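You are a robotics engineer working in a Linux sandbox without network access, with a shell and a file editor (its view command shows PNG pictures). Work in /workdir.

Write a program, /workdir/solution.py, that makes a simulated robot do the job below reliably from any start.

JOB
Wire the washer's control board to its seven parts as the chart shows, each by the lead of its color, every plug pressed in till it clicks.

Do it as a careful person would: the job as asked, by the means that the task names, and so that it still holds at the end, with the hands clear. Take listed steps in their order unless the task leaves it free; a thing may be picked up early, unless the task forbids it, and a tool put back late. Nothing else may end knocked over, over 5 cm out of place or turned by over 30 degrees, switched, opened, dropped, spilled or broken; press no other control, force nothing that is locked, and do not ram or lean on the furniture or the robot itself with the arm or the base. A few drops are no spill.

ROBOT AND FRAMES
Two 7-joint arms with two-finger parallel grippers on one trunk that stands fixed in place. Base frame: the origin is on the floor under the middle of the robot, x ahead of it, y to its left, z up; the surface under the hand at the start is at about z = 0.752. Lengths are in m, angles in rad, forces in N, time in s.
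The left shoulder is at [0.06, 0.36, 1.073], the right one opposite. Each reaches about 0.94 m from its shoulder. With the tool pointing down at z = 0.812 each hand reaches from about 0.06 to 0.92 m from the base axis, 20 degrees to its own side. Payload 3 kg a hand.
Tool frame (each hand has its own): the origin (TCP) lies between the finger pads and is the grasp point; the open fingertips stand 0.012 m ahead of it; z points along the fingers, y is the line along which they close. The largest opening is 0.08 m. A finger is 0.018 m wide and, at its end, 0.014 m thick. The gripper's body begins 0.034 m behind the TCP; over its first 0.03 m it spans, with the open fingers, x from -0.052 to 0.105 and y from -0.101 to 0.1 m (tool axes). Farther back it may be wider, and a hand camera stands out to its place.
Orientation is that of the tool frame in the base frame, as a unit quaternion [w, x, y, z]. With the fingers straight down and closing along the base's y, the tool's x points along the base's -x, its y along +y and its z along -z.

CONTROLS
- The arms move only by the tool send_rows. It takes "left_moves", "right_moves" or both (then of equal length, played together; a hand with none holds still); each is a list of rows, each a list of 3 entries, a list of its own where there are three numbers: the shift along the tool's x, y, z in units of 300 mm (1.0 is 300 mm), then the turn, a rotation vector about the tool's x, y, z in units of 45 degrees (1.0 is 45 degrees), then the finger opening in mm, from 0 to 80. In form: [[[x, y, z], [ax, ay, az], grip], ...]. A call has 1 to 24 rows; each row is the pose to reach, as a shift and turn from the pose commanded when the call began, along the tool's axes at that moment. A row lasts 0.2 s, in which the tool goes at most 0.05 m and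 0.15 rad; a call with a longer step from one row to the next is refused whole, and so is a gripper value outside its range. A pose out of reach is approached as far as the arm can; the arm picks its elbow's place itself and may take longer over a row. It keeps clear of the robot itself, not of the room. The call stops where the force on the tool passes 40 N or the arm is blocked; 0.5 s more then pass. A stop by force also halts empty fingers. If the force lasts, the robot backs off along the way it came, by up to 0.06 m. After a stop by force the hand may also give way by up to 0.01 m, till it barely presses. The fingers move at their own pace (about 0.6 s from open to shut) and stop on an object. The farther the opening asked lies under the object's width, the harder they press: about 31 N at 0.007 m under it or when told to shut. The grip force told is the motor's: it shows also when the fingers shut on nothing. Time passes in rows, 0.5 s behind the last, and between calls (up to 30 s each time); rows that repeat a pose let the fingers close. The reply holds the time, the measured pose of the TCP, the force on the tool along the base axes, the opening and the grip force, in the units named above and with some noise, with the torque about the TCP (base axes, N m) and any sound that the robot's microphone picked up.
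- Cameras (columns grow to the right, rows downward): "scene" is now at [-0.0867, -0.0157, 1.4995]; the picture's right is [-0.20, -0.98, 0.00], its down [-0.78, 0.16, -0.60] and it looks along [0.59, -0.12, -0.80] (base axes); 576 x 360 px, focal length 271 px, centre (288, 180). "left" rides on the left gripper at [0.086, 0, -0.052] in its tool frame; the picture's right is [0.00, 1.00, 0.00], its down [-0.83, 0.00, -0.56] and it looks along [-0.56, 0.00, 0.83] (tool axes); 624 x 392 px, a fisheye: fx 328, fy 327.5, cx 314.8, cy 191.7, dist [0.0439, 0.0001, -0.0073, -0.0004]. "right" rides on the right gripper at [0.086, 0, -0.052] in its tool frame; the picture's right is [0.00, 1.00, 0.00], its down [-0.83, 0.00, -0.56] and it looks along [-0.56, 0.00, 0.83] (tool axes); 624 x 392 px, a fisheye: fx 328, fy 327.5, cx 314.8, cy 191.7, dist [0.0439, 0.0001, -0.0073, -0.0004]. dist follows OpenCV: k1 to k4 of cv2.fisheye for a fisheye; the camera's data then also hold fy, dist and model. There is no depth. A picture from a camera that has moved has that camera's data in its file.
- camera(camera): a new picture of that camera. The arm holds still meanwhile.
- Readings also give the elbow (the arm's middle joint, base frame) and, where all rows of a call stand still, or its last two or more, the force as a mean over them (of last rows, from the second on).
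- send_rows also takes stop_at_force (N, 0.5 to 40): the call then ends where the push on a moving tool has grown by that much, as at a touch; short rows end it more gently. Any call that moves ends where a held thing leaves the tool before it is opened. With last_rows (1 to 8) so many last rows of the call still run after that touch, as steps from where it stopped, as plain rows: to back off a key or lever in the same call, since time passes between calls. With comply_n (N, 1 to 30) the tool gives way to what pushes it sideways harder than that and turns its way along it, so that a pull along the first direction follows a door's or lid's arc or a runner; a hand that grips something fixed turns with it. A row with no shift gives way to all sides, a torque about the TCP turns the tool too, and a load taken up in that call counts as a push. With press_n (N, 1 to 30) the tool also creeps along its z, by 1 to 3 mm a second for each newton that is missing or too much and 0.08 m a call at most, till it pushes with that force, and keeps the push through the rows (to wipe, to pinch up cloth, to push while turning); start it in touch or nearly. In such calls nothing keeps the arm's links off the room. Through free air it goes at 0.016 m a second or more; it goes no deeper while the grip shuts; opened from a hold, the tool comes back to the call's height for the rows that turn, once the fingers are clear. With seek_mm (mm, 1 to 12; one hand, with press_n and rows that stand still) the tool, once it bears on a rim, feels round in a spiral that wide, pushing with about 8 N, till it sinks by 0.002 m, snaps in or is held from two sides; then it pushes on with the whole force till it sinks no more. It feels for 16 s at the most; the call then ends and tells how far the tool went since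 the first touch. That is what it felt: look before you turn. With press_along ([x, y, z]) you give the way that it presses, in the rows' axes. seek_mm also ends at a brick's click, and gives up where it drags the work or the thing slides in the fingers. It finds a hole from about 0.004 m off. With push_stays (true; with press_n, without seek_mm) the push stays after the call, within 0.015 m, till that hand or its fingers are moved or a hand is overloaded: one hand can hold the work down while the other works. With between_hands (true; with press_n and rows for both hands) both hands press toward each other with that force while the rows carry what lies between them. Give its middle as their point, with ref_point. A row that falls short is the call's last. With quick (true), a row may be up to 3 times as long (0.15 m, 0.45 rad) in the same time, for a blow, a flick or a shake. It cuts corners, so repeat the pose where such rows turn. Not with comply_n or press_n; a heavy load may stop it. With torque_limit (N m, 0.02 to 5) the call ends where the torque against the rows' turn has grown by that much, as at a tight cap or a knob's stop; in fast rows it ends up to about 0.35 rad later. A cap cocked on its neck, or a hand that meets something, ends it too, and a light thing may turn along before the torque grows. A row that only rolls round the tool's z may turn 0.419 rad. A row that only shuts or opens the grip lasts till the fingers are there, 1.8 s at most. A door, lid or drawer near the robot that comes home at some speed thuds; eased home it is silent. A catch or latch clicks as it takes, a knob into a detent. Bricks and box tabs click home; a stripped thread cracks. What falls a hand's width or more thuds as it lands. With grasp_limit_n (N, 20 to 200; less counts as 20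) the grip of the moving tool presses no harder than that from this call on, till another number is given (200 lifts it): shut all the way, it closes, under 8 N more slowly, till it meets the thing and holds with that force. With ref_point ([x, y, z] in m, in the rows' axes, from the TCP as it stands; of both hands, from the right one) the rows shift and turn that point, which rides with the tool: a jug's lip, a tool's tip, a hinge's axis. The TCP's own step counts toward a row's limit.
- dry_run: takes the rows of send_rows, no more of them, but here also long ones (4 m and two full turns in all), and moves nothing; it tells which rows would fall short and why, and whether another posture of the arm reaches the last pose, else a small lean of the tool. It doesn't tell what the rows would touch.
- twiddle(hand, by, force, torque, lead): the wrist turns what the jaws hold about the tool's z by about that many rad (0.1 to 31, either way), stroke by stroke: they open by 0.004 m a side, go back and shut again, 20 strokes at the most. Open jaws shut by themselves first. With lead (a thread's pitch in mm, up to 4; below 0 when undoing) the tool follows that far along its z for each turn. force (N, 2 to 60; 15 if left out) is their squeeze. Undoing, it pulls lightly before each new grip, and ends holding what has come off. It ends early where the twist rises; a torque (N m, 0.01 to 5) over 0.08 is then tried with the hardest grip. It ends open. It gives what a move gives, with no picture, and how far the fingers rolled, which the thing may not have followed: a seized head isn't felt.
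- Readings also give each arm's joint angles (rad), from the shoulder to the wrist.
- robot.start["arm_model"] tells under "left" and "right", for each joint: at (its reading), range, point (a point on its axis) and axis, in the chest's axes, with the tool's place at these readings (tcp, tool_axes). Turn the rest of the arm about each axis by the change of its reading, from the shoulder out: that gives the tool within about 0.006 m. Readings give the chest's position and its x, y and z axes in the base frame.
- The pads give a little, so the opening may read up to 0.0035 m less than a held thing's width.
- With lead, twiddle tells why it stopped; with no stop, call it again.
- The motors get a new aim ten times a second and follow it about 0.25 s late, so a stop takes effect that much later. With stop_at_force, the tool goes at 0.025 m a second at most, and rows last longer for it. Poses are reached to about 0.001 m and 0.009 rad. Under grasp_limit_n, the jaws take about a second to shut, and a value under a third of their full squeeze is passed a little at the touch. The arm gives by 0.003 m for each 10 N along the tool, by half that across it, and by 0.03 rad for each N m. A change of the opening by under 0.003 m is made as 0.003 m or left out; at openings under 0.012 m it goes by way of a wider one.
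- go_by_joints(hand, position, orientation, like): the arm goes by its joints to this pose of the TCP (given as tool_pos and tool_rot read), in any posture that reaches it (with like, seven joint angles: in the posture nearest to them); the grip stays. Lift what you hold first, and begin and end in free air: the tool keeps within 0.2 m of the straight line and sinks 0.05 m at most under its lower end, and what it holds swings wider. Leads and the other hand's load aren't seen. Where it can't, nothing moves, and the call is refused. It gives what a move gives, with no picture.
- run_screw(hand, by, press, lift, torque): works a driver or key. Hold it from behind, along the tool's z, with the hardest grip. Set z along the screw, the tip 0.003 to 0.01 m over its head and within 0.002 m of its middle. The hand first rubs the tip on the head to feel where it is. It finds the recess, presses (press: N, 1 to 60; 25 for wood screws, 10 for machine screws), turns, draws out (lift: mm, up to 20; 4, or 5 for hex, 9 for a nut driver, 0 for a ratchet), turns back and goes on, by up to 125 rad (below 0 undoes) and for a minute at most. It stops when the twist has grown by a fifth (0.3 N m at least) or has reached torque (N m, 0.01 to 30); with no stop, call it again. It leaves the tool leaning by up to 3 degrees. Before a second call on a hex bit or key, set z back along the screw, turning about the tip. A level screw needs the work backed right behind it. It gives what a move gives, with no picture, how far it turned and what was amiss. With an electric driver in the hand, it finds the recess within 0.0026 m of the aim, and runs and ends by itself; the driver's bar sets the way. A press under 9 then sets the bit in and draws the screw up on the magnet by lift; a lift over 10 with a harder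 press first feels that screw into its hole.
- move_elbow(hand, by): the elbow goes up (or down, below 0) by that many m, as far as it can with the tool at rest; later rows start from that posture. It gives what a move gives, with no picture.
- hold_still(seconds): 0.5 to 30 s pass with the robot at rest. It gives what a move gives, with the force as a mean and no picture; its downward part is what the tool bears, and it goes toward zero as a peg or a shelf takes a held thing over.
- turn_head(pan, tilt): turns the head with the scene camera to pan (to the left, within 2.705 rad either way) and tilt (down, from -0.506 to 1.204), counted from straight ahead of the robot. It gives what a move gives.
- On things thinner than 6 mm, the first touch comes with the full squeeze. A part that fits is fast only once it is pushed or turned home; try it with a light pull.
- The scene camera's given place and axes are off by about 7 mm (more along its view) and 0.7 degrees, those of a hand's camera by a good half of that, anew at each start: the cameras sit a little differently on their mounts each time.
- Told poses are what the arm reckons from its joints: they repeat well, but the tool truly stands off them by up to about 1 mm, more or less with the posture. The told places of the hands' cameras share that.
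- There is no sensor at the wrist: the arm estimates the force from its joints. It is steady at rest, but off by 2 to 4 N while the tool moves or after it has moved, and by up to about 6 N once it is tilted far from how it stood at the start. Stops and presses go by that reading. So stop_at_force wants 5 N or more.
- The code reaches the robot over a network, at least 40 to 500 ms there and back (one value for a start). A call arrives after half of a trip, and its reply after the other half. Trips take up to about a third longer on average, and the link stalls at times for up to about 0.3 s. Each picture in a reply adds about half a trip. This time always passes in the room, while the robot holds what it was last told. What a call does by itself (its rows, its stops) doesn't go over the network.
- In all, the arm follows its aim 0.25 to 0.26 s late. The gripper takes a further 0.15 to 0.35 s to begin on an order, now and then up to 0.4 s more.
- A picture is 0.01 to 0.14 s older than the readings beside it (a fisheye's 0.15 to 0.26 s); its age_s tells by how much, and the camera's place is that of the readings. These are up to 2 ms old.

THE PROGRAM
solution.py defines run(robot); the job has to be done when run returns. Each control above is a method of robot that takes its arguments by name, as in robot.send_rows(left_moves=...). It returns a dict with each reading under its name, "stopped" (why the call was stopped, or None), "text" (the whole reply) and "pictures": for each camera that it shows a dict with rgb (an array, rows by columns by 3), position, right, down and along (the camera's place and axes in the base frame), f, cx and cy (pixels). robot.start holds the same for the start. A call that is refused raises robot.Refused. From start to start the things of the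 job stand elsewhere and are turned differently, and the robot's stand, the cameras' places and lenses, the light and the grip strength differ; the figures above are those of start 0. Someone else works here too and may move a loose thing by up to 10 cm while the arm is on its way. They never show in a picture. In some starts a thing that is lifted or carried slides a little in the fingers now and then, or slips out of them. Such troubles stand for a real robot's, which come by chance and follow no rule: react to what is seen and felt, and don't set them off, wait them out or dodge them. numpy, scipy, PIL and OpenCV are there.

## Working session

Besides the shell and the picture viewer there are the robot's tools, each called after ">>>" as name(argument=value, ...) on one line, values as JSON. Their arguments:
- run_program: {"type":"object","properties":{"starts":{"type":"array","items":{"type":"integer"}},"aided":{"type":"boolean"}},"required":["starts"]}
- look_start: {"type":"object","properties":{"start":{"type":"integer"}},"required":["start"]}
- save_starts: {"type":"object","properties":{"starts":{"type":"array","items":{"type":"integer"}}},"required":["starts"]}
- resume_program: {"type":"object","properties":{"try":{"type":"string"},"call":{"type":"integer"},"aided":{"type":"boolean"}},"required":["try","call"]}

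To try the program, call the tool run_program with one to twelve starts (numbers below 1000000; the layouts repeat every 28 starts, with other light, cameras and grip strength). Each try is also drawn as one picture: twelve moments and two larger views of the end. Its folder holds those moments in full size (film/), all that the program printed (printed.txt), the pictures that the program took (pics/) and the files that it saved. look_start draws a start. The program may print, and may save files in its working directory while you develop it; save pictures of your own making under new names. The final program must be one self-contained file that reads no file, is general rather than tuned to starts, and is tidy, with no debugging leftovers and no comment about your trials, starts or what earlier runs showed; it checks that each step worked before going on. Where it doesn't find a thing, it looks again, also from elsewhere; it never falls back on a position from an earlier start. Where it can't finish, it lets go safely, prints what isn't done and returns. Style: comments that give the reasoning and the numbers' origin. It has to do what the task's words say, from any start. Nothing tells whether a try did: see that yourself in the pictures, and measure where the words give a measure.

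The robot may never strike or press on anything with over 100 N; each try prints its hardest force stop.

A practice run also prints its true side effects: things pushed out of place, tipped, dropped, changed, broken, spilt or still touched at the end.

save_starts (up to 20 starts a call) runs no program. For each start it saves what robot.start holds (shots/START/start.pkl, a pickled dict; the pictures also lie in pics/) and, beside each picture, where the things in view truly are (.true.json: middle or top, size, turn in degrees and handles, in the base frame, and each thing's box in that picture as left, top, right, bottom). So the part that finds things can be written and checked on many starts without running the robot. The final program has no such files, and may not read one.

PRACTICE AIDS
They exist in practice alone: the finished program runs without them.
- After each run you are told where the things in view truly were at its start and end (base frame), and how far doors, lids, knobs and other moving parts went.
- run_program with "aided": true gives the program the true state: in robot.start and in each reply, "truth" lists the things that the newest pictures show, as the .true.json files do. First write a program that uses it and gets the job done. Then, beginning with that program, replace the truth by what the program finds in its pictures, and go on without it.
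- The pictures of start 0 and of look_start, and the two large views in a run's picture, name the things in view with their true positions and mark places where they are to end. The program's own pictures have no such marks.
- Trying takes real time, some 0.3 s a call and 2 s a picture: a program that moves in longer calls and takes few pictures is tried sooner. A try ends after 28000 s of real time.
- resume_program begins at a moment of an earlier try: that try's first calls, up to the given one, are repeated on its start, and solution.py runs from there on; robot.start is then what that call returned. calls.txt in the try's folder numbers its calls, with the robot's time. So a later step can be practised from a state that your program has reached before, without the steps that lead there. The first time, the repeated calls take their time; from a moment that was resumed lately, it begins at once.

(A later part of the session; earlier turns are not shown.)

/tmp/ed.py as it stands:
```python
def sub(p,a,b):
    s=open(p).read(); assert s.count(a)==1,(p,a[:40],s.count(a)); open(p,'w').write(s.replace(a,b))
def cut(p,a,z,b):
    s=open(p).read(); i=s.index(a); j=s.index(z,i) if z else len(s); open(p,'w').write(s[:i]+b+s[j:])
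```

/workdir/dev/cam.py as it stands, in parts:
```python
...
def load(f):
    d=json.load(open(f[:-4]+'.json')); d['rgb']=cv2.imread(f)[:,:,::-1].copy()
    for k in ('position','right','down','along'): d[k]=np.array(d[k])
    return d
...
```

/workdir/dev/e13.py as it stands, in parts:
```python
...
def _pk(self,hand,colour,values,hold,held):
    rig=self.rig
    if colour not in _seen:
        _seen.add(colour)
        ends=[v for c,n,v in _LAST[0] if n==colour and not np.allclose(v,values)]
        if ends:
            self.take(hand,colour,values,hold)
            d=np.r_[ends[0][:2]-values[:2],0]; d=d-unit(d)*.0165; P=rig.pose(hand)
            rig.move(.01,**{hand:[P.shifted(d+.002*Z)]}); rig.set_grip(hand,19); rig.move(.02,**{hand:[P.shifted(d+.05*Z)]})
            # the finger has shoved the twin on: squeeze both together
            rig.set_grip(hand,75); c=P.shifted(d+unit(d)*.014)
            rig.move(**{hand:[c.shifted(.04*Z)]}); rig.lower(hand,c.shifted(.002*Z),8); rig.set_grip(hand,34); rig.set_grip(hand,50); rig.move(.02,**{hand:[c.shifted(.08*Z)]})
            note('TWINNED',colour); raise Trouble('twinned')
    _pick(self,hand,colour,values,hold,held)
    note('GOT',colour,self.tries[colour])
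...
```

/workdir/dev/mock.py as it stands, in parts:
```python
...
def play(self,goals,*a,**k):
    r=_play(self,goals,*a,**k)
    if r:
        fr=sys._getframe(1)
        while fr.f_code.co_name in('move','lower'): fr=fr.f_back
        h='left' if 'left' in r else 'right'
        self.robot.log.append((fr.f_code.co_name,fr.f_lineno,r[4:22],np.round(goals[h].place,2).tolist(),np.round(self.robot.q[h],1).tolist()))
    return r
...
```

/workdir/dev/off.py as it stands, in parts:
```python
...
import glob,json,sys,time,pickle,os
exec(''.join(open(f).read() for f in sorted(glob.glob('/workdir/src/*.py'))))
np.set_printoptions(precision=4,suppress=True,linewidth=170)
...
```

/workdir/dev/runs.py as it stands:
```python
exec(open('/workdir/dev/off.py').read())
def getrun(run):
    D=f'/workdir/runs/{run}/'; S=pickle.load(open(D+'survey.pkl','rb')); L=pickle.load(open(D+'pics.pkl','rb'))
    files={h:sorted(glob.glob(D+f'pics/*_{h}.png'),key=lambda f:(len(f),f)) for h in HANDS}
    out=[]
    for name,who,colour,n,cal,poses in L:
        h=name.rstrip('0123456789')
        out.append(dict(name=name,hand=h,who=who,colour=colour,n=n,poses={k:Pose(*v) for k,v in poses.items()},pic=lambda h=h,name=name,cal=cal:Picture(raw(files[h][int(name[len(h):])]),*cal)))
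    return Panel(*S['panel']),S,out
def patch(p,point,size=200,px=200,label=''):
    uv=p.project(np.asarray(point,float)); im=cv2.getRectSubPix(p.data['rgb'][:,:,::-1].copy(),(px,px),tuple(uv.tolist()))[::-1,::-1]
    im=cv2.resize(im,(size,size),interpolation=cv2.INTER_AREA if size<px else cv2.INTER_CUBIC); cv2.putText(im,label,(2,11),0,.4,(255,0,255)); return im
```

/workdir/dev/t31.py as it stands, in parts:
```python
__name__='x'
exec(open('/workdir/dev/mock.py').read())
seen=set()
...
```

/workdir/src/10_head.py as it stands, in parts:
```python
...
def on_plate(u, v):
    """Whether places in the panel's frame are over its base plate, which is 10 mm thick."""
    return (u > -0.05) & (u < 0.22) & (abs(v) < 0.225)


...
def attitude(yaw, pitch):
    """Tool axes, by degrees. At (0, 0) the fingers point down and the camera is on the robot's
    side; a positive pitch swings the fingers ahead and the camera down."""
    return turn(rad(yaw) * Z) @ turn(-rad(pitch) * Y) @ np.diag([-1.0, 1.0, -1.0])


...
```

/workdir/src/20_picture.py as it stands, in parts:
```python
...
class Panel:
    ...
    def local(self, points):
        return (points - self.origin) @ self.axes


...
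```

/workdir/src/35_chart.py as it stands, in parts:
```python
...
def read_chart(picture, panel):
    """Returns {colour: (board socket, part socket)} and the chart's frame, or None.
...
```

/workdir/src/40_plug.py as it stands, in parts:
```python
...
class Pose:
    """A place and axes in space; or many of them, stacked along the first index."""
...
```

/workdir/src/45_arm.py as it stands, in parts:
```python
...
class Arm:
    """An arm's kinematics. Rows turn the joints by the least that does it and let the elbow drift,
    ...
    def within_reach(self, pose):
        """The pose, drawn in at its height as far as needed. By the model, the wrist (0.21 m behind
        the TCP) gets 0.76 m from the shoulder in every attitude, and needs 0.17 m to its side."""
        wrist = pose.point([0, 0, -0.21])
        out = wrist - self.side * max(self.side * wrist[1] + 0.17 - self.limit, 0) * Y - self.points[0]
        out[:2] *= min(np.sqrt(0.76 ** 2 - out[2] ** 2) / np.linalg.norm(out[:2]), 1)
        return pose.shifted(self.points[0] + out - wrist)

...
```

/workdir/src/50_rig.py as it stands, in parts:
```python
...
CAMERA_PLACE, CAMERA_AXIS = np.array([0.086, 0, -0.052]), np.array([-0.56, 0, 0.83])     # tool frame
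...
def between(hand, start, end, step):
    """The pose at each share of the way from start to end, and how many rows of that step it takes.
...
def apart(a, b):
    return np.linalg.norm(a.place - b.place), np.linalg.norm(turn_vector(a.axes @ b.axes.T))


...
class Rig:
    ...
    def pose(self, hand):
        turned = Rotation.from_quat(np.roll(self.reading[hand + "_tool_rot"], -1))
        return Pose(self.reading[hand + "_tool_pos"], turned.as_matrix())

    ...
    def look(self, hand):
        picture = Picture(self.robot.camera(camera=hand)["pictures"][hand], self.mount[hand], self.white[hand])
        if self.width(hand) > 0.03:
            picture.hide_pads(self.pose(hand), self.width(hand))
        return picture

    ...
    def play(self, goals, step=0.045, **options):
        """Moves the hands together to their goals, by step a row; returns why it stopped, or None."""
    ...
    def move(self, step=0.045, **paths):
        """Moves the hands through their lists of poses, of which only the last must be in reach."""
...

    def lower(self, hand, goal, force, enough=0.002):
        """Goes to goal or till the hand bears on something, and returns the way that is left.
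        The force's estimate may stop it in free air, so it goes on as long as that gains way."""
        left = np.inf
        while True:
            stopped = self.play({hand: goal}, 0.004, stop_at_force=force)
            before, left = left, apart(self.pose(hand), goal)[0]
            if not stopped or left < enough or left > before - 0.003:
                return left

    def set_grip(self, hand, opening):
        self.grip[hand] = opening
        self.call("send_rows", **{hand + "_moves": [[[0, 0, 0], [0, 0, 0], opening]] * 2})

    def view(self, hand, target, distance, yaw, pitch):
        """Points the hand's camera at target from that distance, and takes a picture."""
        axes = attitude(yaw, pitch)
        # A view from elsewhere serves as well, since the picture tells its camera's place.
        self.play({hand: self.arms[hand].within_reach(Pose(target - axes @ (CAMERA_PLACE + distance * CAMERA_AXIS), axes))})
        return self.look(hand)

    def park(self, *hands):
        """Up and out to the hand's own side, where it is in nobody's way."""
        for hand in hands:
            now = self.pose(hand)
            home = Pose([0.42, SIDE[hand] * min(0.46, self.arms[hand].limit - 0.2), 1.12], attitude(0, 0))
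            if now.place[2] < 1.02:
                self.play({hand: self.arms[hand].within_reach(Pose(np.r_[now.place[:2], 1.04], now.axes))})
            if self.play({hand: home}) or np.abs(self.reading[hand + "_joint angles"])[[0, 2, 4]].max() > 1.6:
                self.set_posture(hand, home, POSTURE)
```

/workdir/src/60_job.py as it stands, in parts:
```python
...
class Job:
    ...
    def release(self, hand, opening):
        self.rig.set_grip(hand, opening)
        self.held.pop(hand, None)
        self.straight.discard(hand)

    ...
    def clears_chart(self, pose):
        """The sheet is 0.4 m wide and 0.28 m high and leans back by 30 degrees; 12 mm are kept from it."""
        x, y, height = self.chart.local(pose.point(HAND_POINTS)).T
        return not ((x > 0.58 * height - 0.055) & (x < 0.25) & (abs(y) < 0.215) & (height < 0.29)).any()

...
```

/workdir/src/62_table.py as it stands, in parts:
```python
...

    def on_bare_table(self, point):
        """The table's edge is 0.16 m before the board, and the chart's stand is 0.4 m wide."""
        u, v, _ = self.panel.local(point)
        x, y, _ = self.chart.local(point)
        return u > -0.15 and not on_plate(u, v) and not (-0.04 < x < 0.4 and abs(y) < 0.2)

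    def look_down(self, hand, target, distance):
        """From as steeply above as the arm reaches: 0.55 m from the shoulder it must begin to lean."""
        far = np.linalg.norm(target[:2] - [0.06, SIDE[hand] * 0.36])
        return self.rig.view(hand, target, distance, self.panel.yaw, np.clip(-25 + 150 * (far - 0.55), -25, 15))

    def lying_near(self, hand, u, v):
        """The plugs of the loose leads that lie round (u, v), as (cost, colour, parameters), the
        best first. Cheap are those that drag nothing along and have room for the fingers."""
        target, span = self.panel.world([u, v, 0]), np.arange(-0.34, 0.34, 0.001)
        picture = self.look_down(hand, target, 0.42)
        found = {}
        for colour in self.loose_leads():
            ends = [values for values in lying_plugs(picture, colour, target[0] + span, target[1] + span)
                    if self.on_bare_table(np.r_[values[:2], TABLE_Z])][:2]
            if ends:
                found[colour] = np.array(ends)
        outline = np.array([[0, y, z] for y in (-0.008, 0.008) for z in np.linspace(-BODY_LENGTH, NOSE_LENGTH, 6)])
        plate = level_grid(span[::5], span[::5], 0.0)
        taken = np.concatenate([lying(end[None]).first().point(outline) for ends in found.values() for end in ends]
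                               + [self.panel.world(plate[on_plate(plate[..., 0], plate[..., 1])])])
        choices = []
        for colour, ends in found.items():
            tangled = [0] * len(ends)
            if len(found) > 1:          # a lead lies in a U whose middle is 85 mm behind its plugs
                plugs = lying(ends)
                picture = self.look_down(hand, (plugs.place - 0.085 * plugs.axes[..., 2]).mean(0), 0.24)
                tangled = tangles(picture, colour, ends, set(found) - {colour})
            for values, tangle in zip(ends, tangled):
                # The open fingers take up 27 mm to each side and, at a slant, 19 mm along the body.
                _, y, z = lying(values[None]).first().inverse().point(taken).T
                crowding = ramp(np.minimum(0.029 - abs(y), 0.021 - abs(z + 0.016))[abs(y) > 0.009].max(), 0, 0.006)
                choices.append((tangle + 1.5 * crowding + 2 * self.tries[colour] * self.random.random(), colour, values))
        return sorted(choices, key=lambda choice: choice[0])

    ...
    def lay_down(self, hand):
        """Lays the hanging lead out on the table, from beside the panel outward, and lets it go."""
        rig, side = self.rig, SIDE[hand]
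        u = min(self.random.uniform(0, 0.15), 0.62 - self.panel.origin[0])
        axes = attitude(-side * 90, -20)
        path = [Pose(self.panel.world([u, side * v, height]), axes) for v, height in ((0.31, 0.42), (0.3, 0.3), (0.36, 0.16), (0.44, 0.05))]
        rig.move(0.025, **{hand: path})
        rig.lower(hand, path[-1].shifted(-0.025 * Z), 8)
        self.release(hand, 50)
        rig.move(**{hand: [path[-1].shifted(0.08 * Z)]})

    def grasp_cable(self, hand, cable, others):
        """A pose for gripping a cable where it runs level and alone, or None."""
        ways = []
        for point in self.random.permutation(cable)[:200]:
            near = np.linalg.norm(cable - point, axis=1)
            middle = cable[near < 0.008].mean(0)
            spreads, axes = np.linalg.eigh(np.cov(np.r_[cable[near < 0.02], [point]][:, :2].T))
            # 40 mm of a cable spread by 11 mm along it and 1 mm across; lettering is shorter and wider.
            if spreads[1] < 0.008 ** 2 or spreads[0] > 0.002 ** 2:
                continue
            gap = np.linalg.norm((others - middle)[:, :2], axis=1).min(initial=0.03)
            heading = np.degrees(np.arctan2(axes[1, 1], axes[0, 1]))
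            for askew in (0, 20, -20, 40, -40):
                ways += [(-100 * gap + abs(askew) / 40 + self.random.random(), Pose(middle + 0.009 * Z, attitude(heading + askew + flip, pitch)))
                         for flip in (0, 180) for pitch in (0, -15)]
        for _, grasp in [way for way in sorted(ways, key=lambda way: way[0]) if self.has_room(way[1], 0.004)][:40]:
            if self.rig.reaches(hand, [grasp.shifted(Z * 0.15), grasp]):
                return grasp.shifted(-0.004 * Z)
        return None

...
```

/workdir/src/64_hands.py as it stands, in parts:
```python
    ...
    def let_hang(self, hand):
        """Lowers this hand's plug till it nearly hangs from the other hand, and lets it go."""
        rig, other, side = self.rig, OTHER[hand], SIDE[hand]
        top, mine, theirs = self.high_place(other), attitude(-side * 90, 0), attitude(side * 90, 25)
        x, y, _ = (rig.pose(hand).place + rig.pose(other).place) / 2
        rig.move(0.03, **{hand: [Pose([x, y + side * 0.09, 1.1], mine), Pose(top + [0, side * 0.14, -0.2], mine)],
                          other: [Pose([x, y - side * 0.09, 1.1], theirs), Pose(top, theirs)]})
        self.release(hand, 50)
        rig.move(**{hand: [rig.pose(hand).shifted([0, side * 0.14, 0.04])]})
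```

View /workdir/v/a.png

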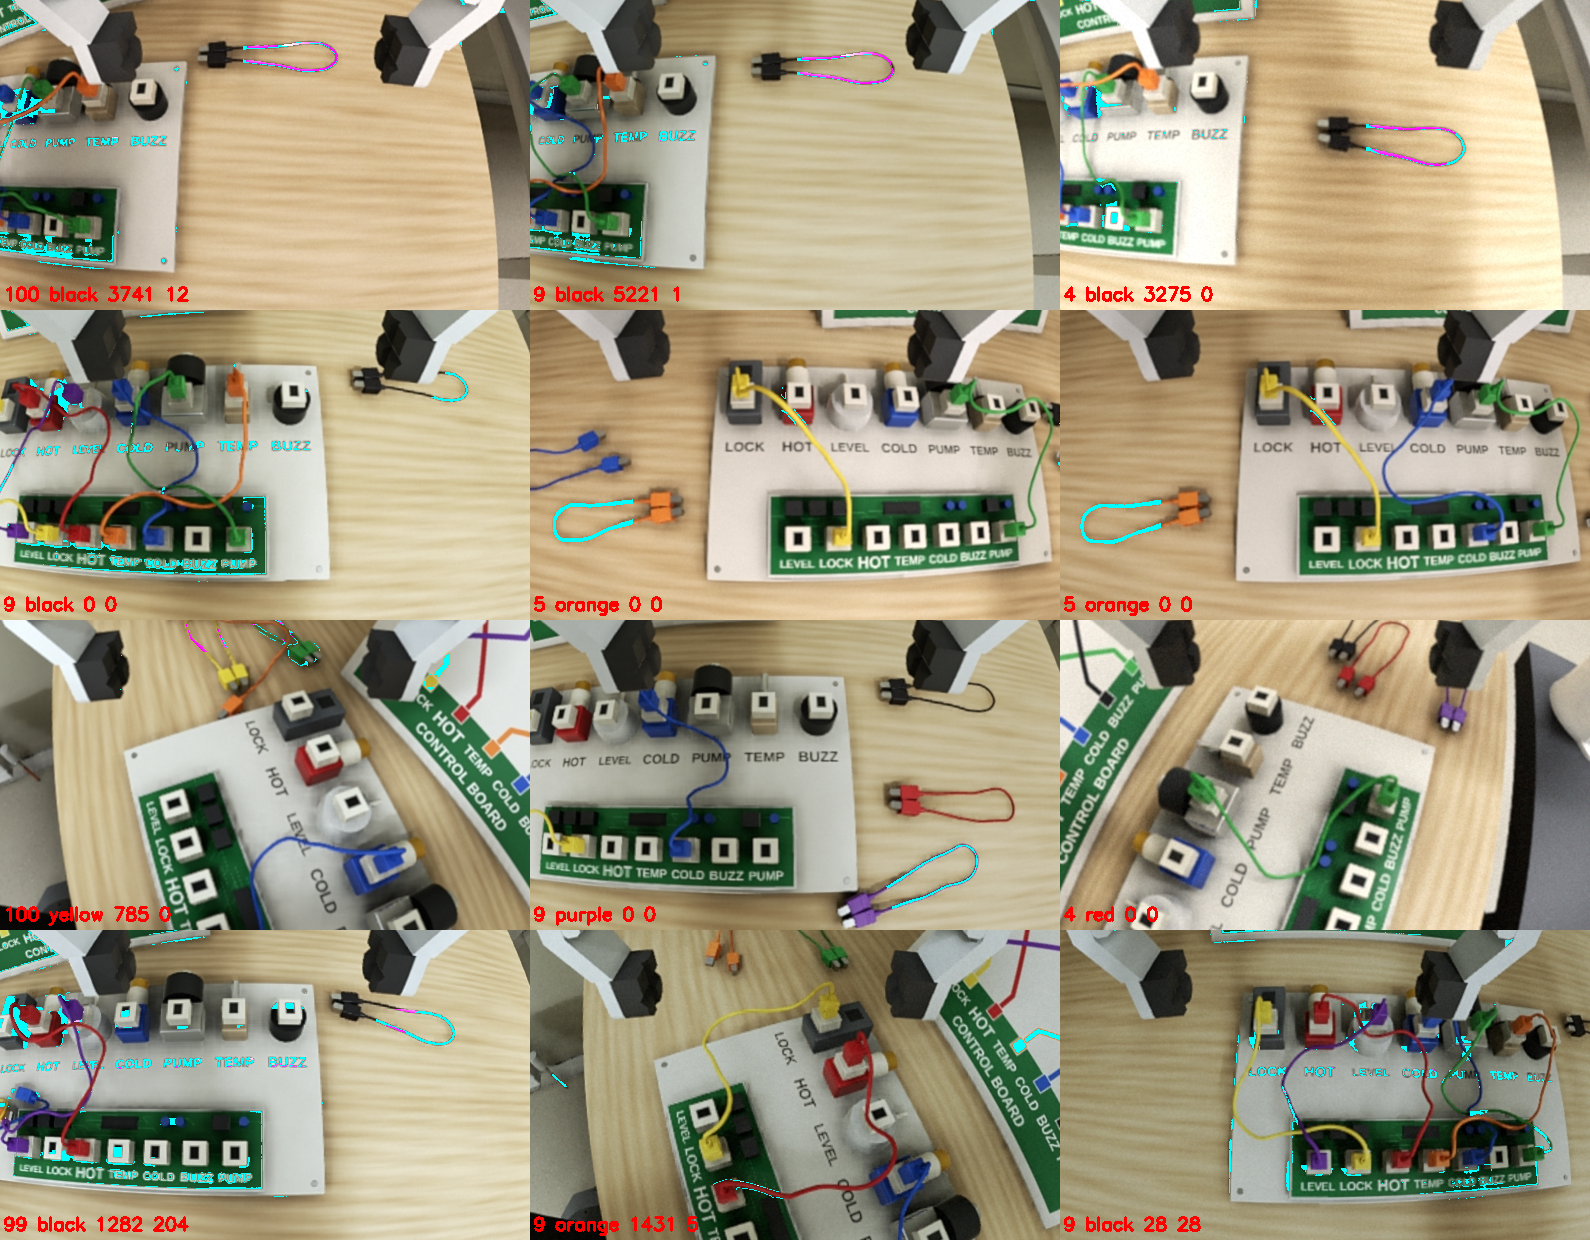

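```bash
cd /workdir && python3 - <<'E'
exec(open('dev/ed.py').read())
sub('src/62_table.py','''            gap = np.linalg.norm((others - middle)[:, :2], axis=1).min(initial=0.03)
''','''            # The blurred rim of a cable may pass for another colour, but with fewer points.
            if (np.linalg.norm(others - point, axis=1) < 0.008).sum() > (near < 0.008).sum():
                continue
            gap = np.linalg.norm((others - middle)[:, :2], axis=1).min(initial=0.03)
''')
cut('src/62_table.py','    def on_bare_table','    def lying_near','''    def on_bare_table(self, point):
        """The table's edge is 0.16 m before the board, the parts hide 0.04 m behind the plate, and
        the chart's stand is 0.4 m wide."""
        u, v, _ = self.panel.local(point)
        x, y, _ = self.chart.local(point)
        return u > -0.15 and not (on_plate(u, v) or on_plate(u - 0.04, v) or (-0.04 < x < 0.4 and abs(y) < 0.2))

    def look_down(self, hand, target, distance):
        """From as steeply above as the arm reaches (0.55 m from the shoulder it must begin to lean),
        and from farther off where the chart is in the way."""
        rig = self.rig
        far = np.linalg.norm((target - rig.arms[hand].points[0])[:2])
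        turned = self.panel.yaw, np.clip(-25 + 150 * (far - 0.55), -25, 15)
        at, count = between(hand, rig.pose(hand), rig.viewpoint(hand, target, distance, *turned), 0.02)
        if not all(self.clears_chart(at((k + 1) / count)) for k in range(count)):
            rig.park(hand)
            distance = 0.42
        return rig.view(hand, target, distance, *turned)

''')
cut('src/50_rig.py','    def view(self','    def park','''    def viewpoint(self, hand, target, distance, yaw, pitch):
        axes = attitude(yaw, pitch)
        return self.arms[hand].within_reach(Pose(target - axes @ (CAMERA_PLACE + distance * CAMERA_AXIS), axes))

    def view(self, hand, target, distance, yaw, pitch):
        """Points the hand's camera at target from that distance, and takes a picture. If the arm
        falls short, the view serves all the same, since the picture tells its camera's place."""
        self.play({hand: self.viewpoint(hand, target, distance, yaw, pitch)})
        return self.look(hand)

''')
cut('src/50_rig.py','    def lower(self','    def set_grip','''    def feel(self, hand, goal, force, enough=0.002):
        """Goes to goal or till the hand meets that force, and returns the way that is left.
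        The force's estimate may stop it in free air, so it goes on as long as that gains way."""
        # A stop takes 0.25 s: downward, at 10 mm/s, the hand goes 2.5 mm on, which adds about 10 N.
        step, left = 0.002 if goal.place[2] < self.pose(hand).place[2] else 0.005, np.inf
        while True:
            stopped = self.play({hand: goal}, step, stop_at_force=force)
            before, left = left, apart(self.pose(hand), goal)[0]
            if not stopped or left < enough or left > before - 0.003:
                return left

''')
import glob
for f in glob.glob('src/*.py')+['dev/e13.py']:
    s=open(f).read(); open(f,'w').write(s.replace('rig.lower(','rig.feel('))
sub('dev/mock.py',"('move','lower')","('move','feel')")
cut('src/64_hands.py','        rig.move(0.03, **{hand: [Pose([x, y + side * 0.09','        self.release(hand, 50)','''        rig.move(0.03, **{hand: [Pose([x, y + side * 0.09, 1.1], mine)], other: [Pose([x, y - side * 0.09, 1.1], theirs)]})
        # A cable that is looped round a finger comes taut early; the plug is then let go there.
        rig.play({hand: Pose(top + [0, side * 0.14, -0.2], mine), other: Pose(top, theirs)}, 0.01, stop_at_force=10)
''')
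E
python3 - <<'E'
exec(open('/workdir/dev/off.py').read())
ST=pickle.load(open('/workdir/shots/0/start.pkl','rb'))
print(Arm(ST,'left').points[:2],Arm(ST,'right').points[:2])
E
grep -n "feel(" src/*.py | cut -c1-170; python3 dev/mock.py "[(.405,-.15),(.605,0)]"
```

```text
[[0.0602 0.36   1.0731]
 [0.0602 0.36   1.0731]] [[ 0.06   -0.36    1.0731]
 [ 0.06   -0.36    1.0731]]
src/50_rig.py:127:    def feel(self, hand, goal, force, enough=0.002):
src/62_table.py:81:        if rig.feel(hand, grasp, 8) > 0.005:
src/62_table.py:115:        rig.feel(hand, path[-1].shifted(-0.025 * Z), 8)
src/62_table.py:165:            if rig.feel(hand, grasp, 6) > 0.01:
src/62_table.py:170:            if rig.feel(hand, rig.arms[hand].within_reach(grasp.shifted(Z * 0.3)), 6) > 0.02:
src/62_table.py:171:                rig.feel(hand, grasp, 6)
src/66_plugging.py:63:            rig.feel(hand, home.shifted(aside + Z * (NOSE_LENGTH - 0.004)), 6)
src/66_plugging.py:67:        clicked = rig.feel(hand, home, 6, enough=NOSE_LENGTH) < NOSE_LENGTH + 0.004 and self.press(hand, 27, seek_mm=4)
src/66_plugging.py:84:        if rig.feel(hand, grasp, 10) > 0.004:
src/68_order.py:47:            self.rig.feel(hand, self.rig.pose(hand).shifted(-0.11 * Z), 8)
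[ 0.405 -0.15 ] out 0.714 sill 0.021 low 1.2 swings 84 calls 527 open []
[0.605 0.   ] out 0.688 sill 0.135 low 1.07 swings 79 calls 544 open []
     ('green', 'loose')
```

```bash
cd /workdir && cat > dev/t35.py <<'E'
# chart reading on all stored chart views
exec(open('/workdir/dev/runs.py').read())
import scipy.optimize as so
_l=so.linear_sum_assignment; SC=[]
def linear_sum_assignment(m):
    r=_l(m); s=-m; own=s[r]; o=s.copy(); o[r]=0; SC.append((own.min(),own[6],o[6].max(),o[:6].max())); return r
for d in sorted(glob.glob('/workdir/runs/02[5-9]_start*')):
    panel,S,L=getrun(d.split('/')[-1])
    for l in L:
        if l['who']=='survey' and d.split('/')[-1][:3]!='025':
            SC.clear(); r=read_chart(l['pic'](),panel)
            print(d[-12:],l['name'],r and r[0]==S['wiring'],np.round(SC,2).tolist())
E
python3 dev/t35.py
```

```text
026_start100 left10 True [[1.0, 1.0, 0.019999999552965164, 0.0], [0.9700000286102295, 0.9800000190734863, 0.0, 0.0]]
026_start101 left10 True [[0.9900000095367432, 1.0, 0.0, 0.4300000071525574], [0.9599999785423279, 0.9599999785423279, 0.0, 0.0]]
026_start105 left10 True [[0.8999999761581421, 0.949999988079071, 0.0, 0.11999999731779099], [0.7799999713897705, 0.7799999713897705, 0.0, 0.05999999865889549]]
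026_start106 left10 True [[1.0, 1.0, 0.0, 0.009999999776482582], [1.0, 1.0, 0.0, 0.019999999552965164]]
/026_start80 left10 True [[1.0, 1.0, 0.0, 0.17000000178813934], [1.0, 1.0, 0.0, 0.019999999552965164]]
/026_start83 left10 True [[1.0, 1.0, 0.009999999776482582, 0.0], [0.9800000190734863, 0.9800000190734863, 0.0, 0.0]]
/026_start84 left10 True [[0.9900000095367432, 1.0, 0.029999999329447746, 0.0], [1.0, 1.0, 0.0, 0.0]]
/026_start85 left10 True [[1.0, 1.0, 0.0, 0.0], [1.0, 1.0, 0.0, 0.0]]
/026_start91 left10 True [[1.0, 1.0, 0.0, 0.0], [0.9700000286102295, 0.9700000286102295, 0.0, 0.0]]
/026_start96 left10 True [[1.0, 1.0, 0.0, 0.0], [0.9900000095367432, 1.0, 0.0, 0.0]]
/026_start97 left10 True [[1.0, 1.0, 0.0, 0.0], [1.0, 1.0, 0.0, 0.0]]
/026_start99 left10 True [[1.0, 1.0, 0.05000000074505806, 0.0], [0.9200000166893005, 1.0, 0.0, 0.0]]
/027_start10 left10 True [[0.800000011920929, 1.0, 0.05999999865889549, 0.18000000715255737], [0.7400000095367432, 1.0, 0.0, 0.07000000029802322]]
027_start100 left10 True [[1.0, 1.0, 0.019999999552965164, 0.0], [0.9800000190734863, 0.9900000095367432, 0.0, 0.0]]
027_start106 left10 True [[1.0, 1.0, 0.0, 0.0], [1.0, 1.0, 0.0, 0.0]]
s/027_start4 left10 True [[0.6399999856948853, 1.0, 0.0, 0.07000000029802322], [0.6600000262260437, 1.0, 0.0, 0.0]]
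s/027_start5 left10 True [[0.8799999952316284, 0.9599999785423279, 0.009999999776482582, 0.0], [0.8999999761581421, 0.8999999761581421, 0.0, 0.0]]
/027_start80 left10 True [[1.0, 1.0, 0.0, 0.15000000596046448], [1.0, 1.0, 0.009999999776482582, 0.029999999329447746]]
s/027_start9 left10 True [[1.0, 1.0, 0.0, 0.0], [0.9200000166893005, 1.0, 0.0, 0.0]]
/027_start99 left10 True [[1.0, 1.0, 0.05000000074505806, 0.0], [0.9200000166893005, 1.0, 0.0, 0.0]]
```

```bash
cd /workdir && cat dev/mk.sh && wc -l src/*
```

```text
#!/bin/bash
# mk.sh [extra files]: concatenates src/* (and the extra dev files) into solution.py
cd /workdir; cat src/*.py "$@" > solution.py; python3 -m py_compile solution.py && rm -rf __pycache__ && wc -l solution.py
   72 src/10_head.py
  176 src/20_picture.py
   30 src/30_colour.py
   34 src/35_chart.py
  176 src/40_plug.py
   94 src/45_arm.py
  160 src/50_rig.py
  109 src/60_job.py
  177 src/62_table.py
  100 src/64_hands.py
  133 src/66_plugging.py
  146 src/68_order.py
 1407 total
```

```bash
cd /workdir && cat src/10_head* src/20_picture* src/30_colour*
```

```text
"""Wires a washer's control board to its seven parts.

The leads lie flat, the sockets face up, and a hand cannot take a lying plug from behind. So:
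one hand takes a plug at a slant; the other holds its metal nose like a vise while the first
takes it anew from behind; the second plug now hangs free and the other hand takes it there.
The first plug goes in, the second is straightened in the same way and goes in too.
"""
from collections import Counter
from contextlib import suppress

import cv2
import numpy as np
from scipy.optimize import least_squares, linear_sum_assignment
from scipy.spatial.transform import Rotation

HANDS = ("left", "right")
OTHER = {"left": "right", "right": "left"}
SIDE = {"left": 1.0, "right": -1.0}
X, Y, Z = np.eye(3)

# The panel, as measured with the hand cameras. Its frame: the origin lies on the table under the
# board's middle socket, x points to the row of parts and y to the left. Sockets 0 to 6 are the
# board's and 7 to 13 the parts', each row from left to right; the places are the holes' mouths.
SOCKETS = np.array([[0.0, 0.042 * (3 - i), 0.039] for i in range(7)]
                   + [[0.155, 0.062 * (3 - i), 0.0586] for i in range(7)])
TABLE_Z = 0.74          # a first value only: the survey measures it from the sockets

# The plug, measured likewise. Its frame: the origin is the middle of the body's front face,
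# z points along the nose and x along the nose's wide side.
BODY, BODY_LENGTH = 0.016, 0.023
NOSE_WIDE, NOSE_NARROW, NOSE_LENGTH = 0.012, 0.008, 0.014


def on_plate(u, v):
    """Whether places in the panel's frame are over its base plate, which is 10 mm thick."""
    return (u > -0.05) & (u < 0.22) & (abs(v) < 0.225)


def rad(degrees):
    return np.radians(degrees)


def turn(vector):
    """The rotation matrix of a rotation vector, or of each in an array."""
    return Rotation.from_rotvec(vector).as_matrix()


def turn_vector(matrix):
    return Rotation.from_matrix(matrix).as_rotvec()


def unit(v):
    return v / (np.linalg.norm(v, axis=-1, keepdims=True) + 1e-12)


def attitude(yaw, pitch):
    """Tool axes, by degrees. At (0, 0) the fingers point down and the camera is on the robot's
    side; a positive pitch swings the fingers ahead and the camera down."""
    return turn(rad(yaw) * Z) @ turn(-rad(pitch) * Y) @ np.diag([-1.0, 1.0, -1.0])


def search(score, start, spread, rounds=12, count=200):
    """The parameters with the best score, by drawing clouds that close in on their best tenth.
    score takes an array of parameter rows and the share of the rounds that is done."""
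    random = np.random.default_rng(0)
    best, cloud = np.array(start, float), np.diag(np.square(spread))
    for k in range(rounds):
        tried = random.multivariate_normal(best, cloud, count)
        tried[0] = best
        top = tried[np.argsort(-score(tried, k / (rounds - 1)))[:count // 10]]
        best, cloud = top.mean(0), 0.75 * np.cov(top.T) + 0.35 * cloud
    return best


# ---------------------------------------------------------------------------- pictures

class Picture:
    """A picture with its camera. mount corrects the told place (shift and turn, camera axes);
    white is the colour that this camera gives to grey things."""

    def __init__(self, data, mount=np.zeros(6), white=np.ones(3)):
        self.data = data
        self.rgb = np.ascontiguousarray(data["rgb"] / white, np.float32)
        self.size = np.array(self.rgb.shape[1::-1])
        u, _, vt = np.linalg.svd(np.stack([data["right"], data["down"], data["along"]], 1))
        self.told = np.array(data["position"]), u @ vt
        self.focal = np.array([data["f"], data.get("fy", data["f"])])
        self.centre = np.array([data["cx"], data["cy"]])
        self.dist = data.get("dist")
        self.set_mount(mount)

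    def set_mount(self, mount):
        place, axes = self.told
        self.place, self.axes = place + axes @ mount[:3], axes @ turn(mount[3:])

    def _stretch(self, angle):
        k, a2 = self.dist, angle * angle
        return 1 + a2 * (k[0] + a2 * (k[1] + a2 * (k[2] + a2 * k[3])))

    def project(self, points):
        q = (points - self.place) @ self.axes
        if self.dist is None:
            return self.centre + self.focal * q[..., :2] / np.maximum(q[..., 2:], 1e-3)
        r = np.hypot(q[..., :1], q[..., 1:2]) + 1e-9
        angle = np.minimum(np.arctan2(r, q[..., 2:]), 1.5)
        return self.centre + self.focal * q[..., :2] * (angle * self._stretch(angle) / r)

    def ray(self, pixels):
        xy = (np.asarray(pixels, float) - self.centre) / self.focal
        r = np.linalg.norm(xy, axis=-1, keepdims=True) + 1e-9
        if self.dist is None:
            angle = np.arctan(r)
        else:
            angle = r
            for _ in range(6):
                angle = r / self._stretch(angle)
        return np.concatenate([xy * np.sin(angle) / r, np.cos(angle)], -1) @ self.axes.T

    def at_height(self, pixels, z):
        d = self.ray(pixels)
        return self.place + d * (z - self.place[2]) / d[..., 2:]

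    def shows(self, points, margin=2):
        uv = self.project(points)
        return np.all((uv > margin) & (uv < self.size - 1 - margin), -1)

    def hide_pads(self, tool, opening):
        """Paints the fingers' black pads grey, since they would pass for a black plug."""
        for side in (1, -1):
            pad = [[x, side * (opening / 2 + y), z] for x in (-0.011, 0.011) for y in (-0.002, 0.017) for z in (-0.014, 0.014)]
            cv2.fillConvexPoly(self.rgb, cv2.convexHull(np.int32(self.project(tool.point(pad)))), (128, 128, 128))

    def at(self, points, image=None):
        """What the picture (or an image derived from it) shows at these points in space."""
        return sample(self.rgb if image is None else image, self.project(points))


def sample(image, pixels):
    flat = pixels.reshape(-1, 2).astype(np.float32)
    count = len(flat)
    # cv2.remap takes only maps with sides under 32767, so the list is folded into rows.
    flat = np.concatenate([flat, np.zeros((-count % 512, 2), np.float32)]).reshape(-1, 512, 2)
    values = cv2.remap(image, flat, None, cv2.INTER_LINEAR, borderMode=cv2.BORDER_REPLICATE)
    return values.reshape((-1,) + image.shape[2:])[:count].reshape(pixels.shape[:-1] + image.shape[2:])


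def level_grid(xs, ys, z):
    gx, gy = np.meshgrid(xs, ys, indexing="ij")
    return np.stack([gx, gy, np.full_like(gx, z)], -1)


def ramp(value, low, high):
    return np.clip((value - low) / (high - low), 0, 1)


# ---------------------------------------------------------------------------- the panel

class Panel:
    def __init__(self, x, y, z, yaw):
        self.values = np.array([x, y, z, yaw])
        self.origin, self.axes, self.yaw = self.values[:3], turn(yaw * Z), np.degrees(yaw)
        self.sockets = self.world(SOCKETS)

    def world(self, local):
        return self.origin + np.asarray(local, float) @ self.axes.T

    def local(self, points):
        return (points - self.origin) @ self.axes


def find_panel(picture):
    """The panel's rough place, from the pattern of 14 dark holes in white blocks, and how many
    holes' worth of that pattern were seen there."""
    step = 0.002
    xs, ys = np.arange(0.15, 1.0, step), np.arange(-0.6, 0.6, step)
    holes = []
    for z in SOCKETS[[0, 7], 2]:
        light = np.log(picture.at(level_grid(xs, ys, TABLE_Z + z)).min(-1) + 20)
        smooth = cv2.blur(light, (3, 3))
        rim = np.min([np.roll(smooth, s, (0, 1)) for s in ((0, 4), (0, -4), (4, 0), (-5, 0))], 0)
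        holes.append(cv2.dilate(ramp(rim - cv2.blur(light, (3, 4)), 0, 0.5), np.ones((3, 3))))
    best, panel = -1.0, None
    for yaw in rad(np.arange(-40, 41)):
        shifts = np.round(SOCKETS @ turn(yaw * Z).T / step).astype(int)
        score = sum(np.roll(holes[k // 7], -s[:2], (0, 1)) for k, s in enumerate(shifts))
        score = cv2.blur(score, (2, 2))
        i, j = np.unravel_index(score.argmax(), score.shape)
        if score[i, j] > best:
            best, panel = score[i, j], Panel(xs[i], ys[j], TABLE_Z, yaw)
    return panel, best


def hole_pixel(picture, guess):
    """The pixel of the middle of the hole that lies within 8 mm of guess, or None."""
    span = np.arange(-24, 25) * 0.0004
    patch = level_grid(span, span, 0.0)
    for _ in range(5):
        if not picture.shows(guess + patch[::48, ::48]).all():
            return None
        grey = picture.at(guess + patch).mean(-1)
        dark, light = np.percentile(grey, [5, 75])
        if light < 1.6 * dark + 10:
            return None
        weight = ramp(grey, (dark + 5 * light) / 6 * 0.8 + dark * 0.2, (5 * dark + light) / 6)
        guess = guess + np.average(patch.reshape(-1, 3), 0, weight.ravel())
    # The hole measures 9 by 12.5 mm; anything dark at the patch's rim is something in the way.
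    clear = max(weight[[0, -1]].max(), weight[:, [0, -1]].max()) < 0.4
    return picture.project(guess) if clear and 80 < weight.sum() * 0.16 < 150 else None


def calibrate(views, panel):
    """Fits the panel's place and both cameras' mounts to the holes in all views at once.
    Returns None if too few holes were seen, or if they miss their places by over a pixel."""
    seen = []
    for hand in HANDS:
        for picture in views[hand]:
            # The mount's error may put the holes 1 cm off, so each view is first matched alone.
            span = np.arange(-10, 11) * 0.002
            shifts = level_grid(span, span, 0.0).reshape(-1, 1, 3)
            light = np.log(cv2.GaussianBlur(picture.rgb.min(-1), (0, 0), 1.5) + 20)
            places = panel.sockets + shifts
            rim = np.min([picture.at(places + d, light) for d in (X * 0.009, X * -0.009, Y * 0.008, Y * -0.008)], 0)
            shift = shifts[np.clip(rim - picture.at(places, light), 0, 1).sum(1).argmax(), 0]
            pixels = {k: hole_pixel(picture, s + shift) for k, s in enumerate(panel.sockets)}
            found = [k for k in pixels if pixels[k] is not None]
            if len(found) >= 5:
                seen.append((hand, picture, found, np.array([pixels[k] for k in found])))
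    if min(sum(s[0] == hand for s in seen) for hand in HANDS) < 3:
        return None

    def misses(x):
        sockets, rows = Panel(*x[:4]).sockets, []
        for hand, picture, found, pixels in seen:
            picture.set_mount(x[4:10] if hand == "left" else x[10:])
            rows.append((picture.project(sockets[found]) - pixels).ravel())
        return np.concatenate(rows)

    fit = least_squares(misses, np.r_[panel.values, np.zeros(12)], x_scale=0.001, loss="soft_l1", f_scale=0.5)
    if np.median(abs(fit.fun)) > 1:
        return None
    return Panel(*fit.x[:4]), {"left": fit.x[4:10], "right": fit.x[10:]}


def white_of(picture, panel):
    """This camera's colour for the grey plate, read on the bare strip between the rows."""
    strip = panel.world(level_grid(np.linspace(0.06, 0.085, 6), np.linspace(-0.15, 0.15, 30), 0.01))
    colour = np.median(picture.at(strip).reshape(-1, 3), 0)
    return colour / colour.mean()


# ---------------------------------------------------------------------------- colours

# Per colour: the hues (degrees) where it begins, is sure, is still sure and ends, and the
# saturations where it begins and is sure. The bounds lie halfway to the neighbours; the wooden
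# top has a hue of 37 and a saturation up to 0.45. "board" is the green of the control board.
HUES = {"red": (-26, -14, 7, 14, 0.35, 0.6), "orange": (10, 16, 27, 33, 0.45, 0.65),
        "yellow": (42, 49, 62, 72, 0.3, 0.52), "green": (75, 110, 133, 146, 0.22, 0.48),
        "blue": (195, 210, 235, 247, 0.2, 0.5), "purple": (246, 258, 285, 320, 0.2, 0.48),
        "board": (110, 130, 150, 170, 0.25, 0.45)}
COLOURS = ("red", "orange", "yellow", "green", "blue", "purple", "black")


def likeness(picture, colour, vivid=1.0):
    """An image that is 1 where the picture has this colour and 0 where it has not. With a vivid
    over 1, paler shades count too."""
    hue, saturation, value = np.moveaxis(cv2.cvtColor(picture.rgb, cv2.COLOR_RGB2HSV), -1, 0)
    light = value / np.percentile(value, 80)        # the exposure changes from picture to picture
    if colour == "black":
        return ramp(light / vivid, 0.5, 0.22) * ramp(saturation * light / vivid, 0.16, 0.09)
    begin, sure, last, end, pale, full = HUES[colour]
    hue = (hue - begin) % 360 + begin
    return (ramp(hue, begin, sure) * ramp(hue, end, last) * ramp(saturation * vivid, pale, full)
            * ramp(light, 0.06, 0.14))


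def cable_likeness(picture, colour):
    """The lens blurs a thin cable into its ground, which pales black the most."""
    return likeness(picture, colour, vivid=1.7 if colour == "black" else 1.2)
```

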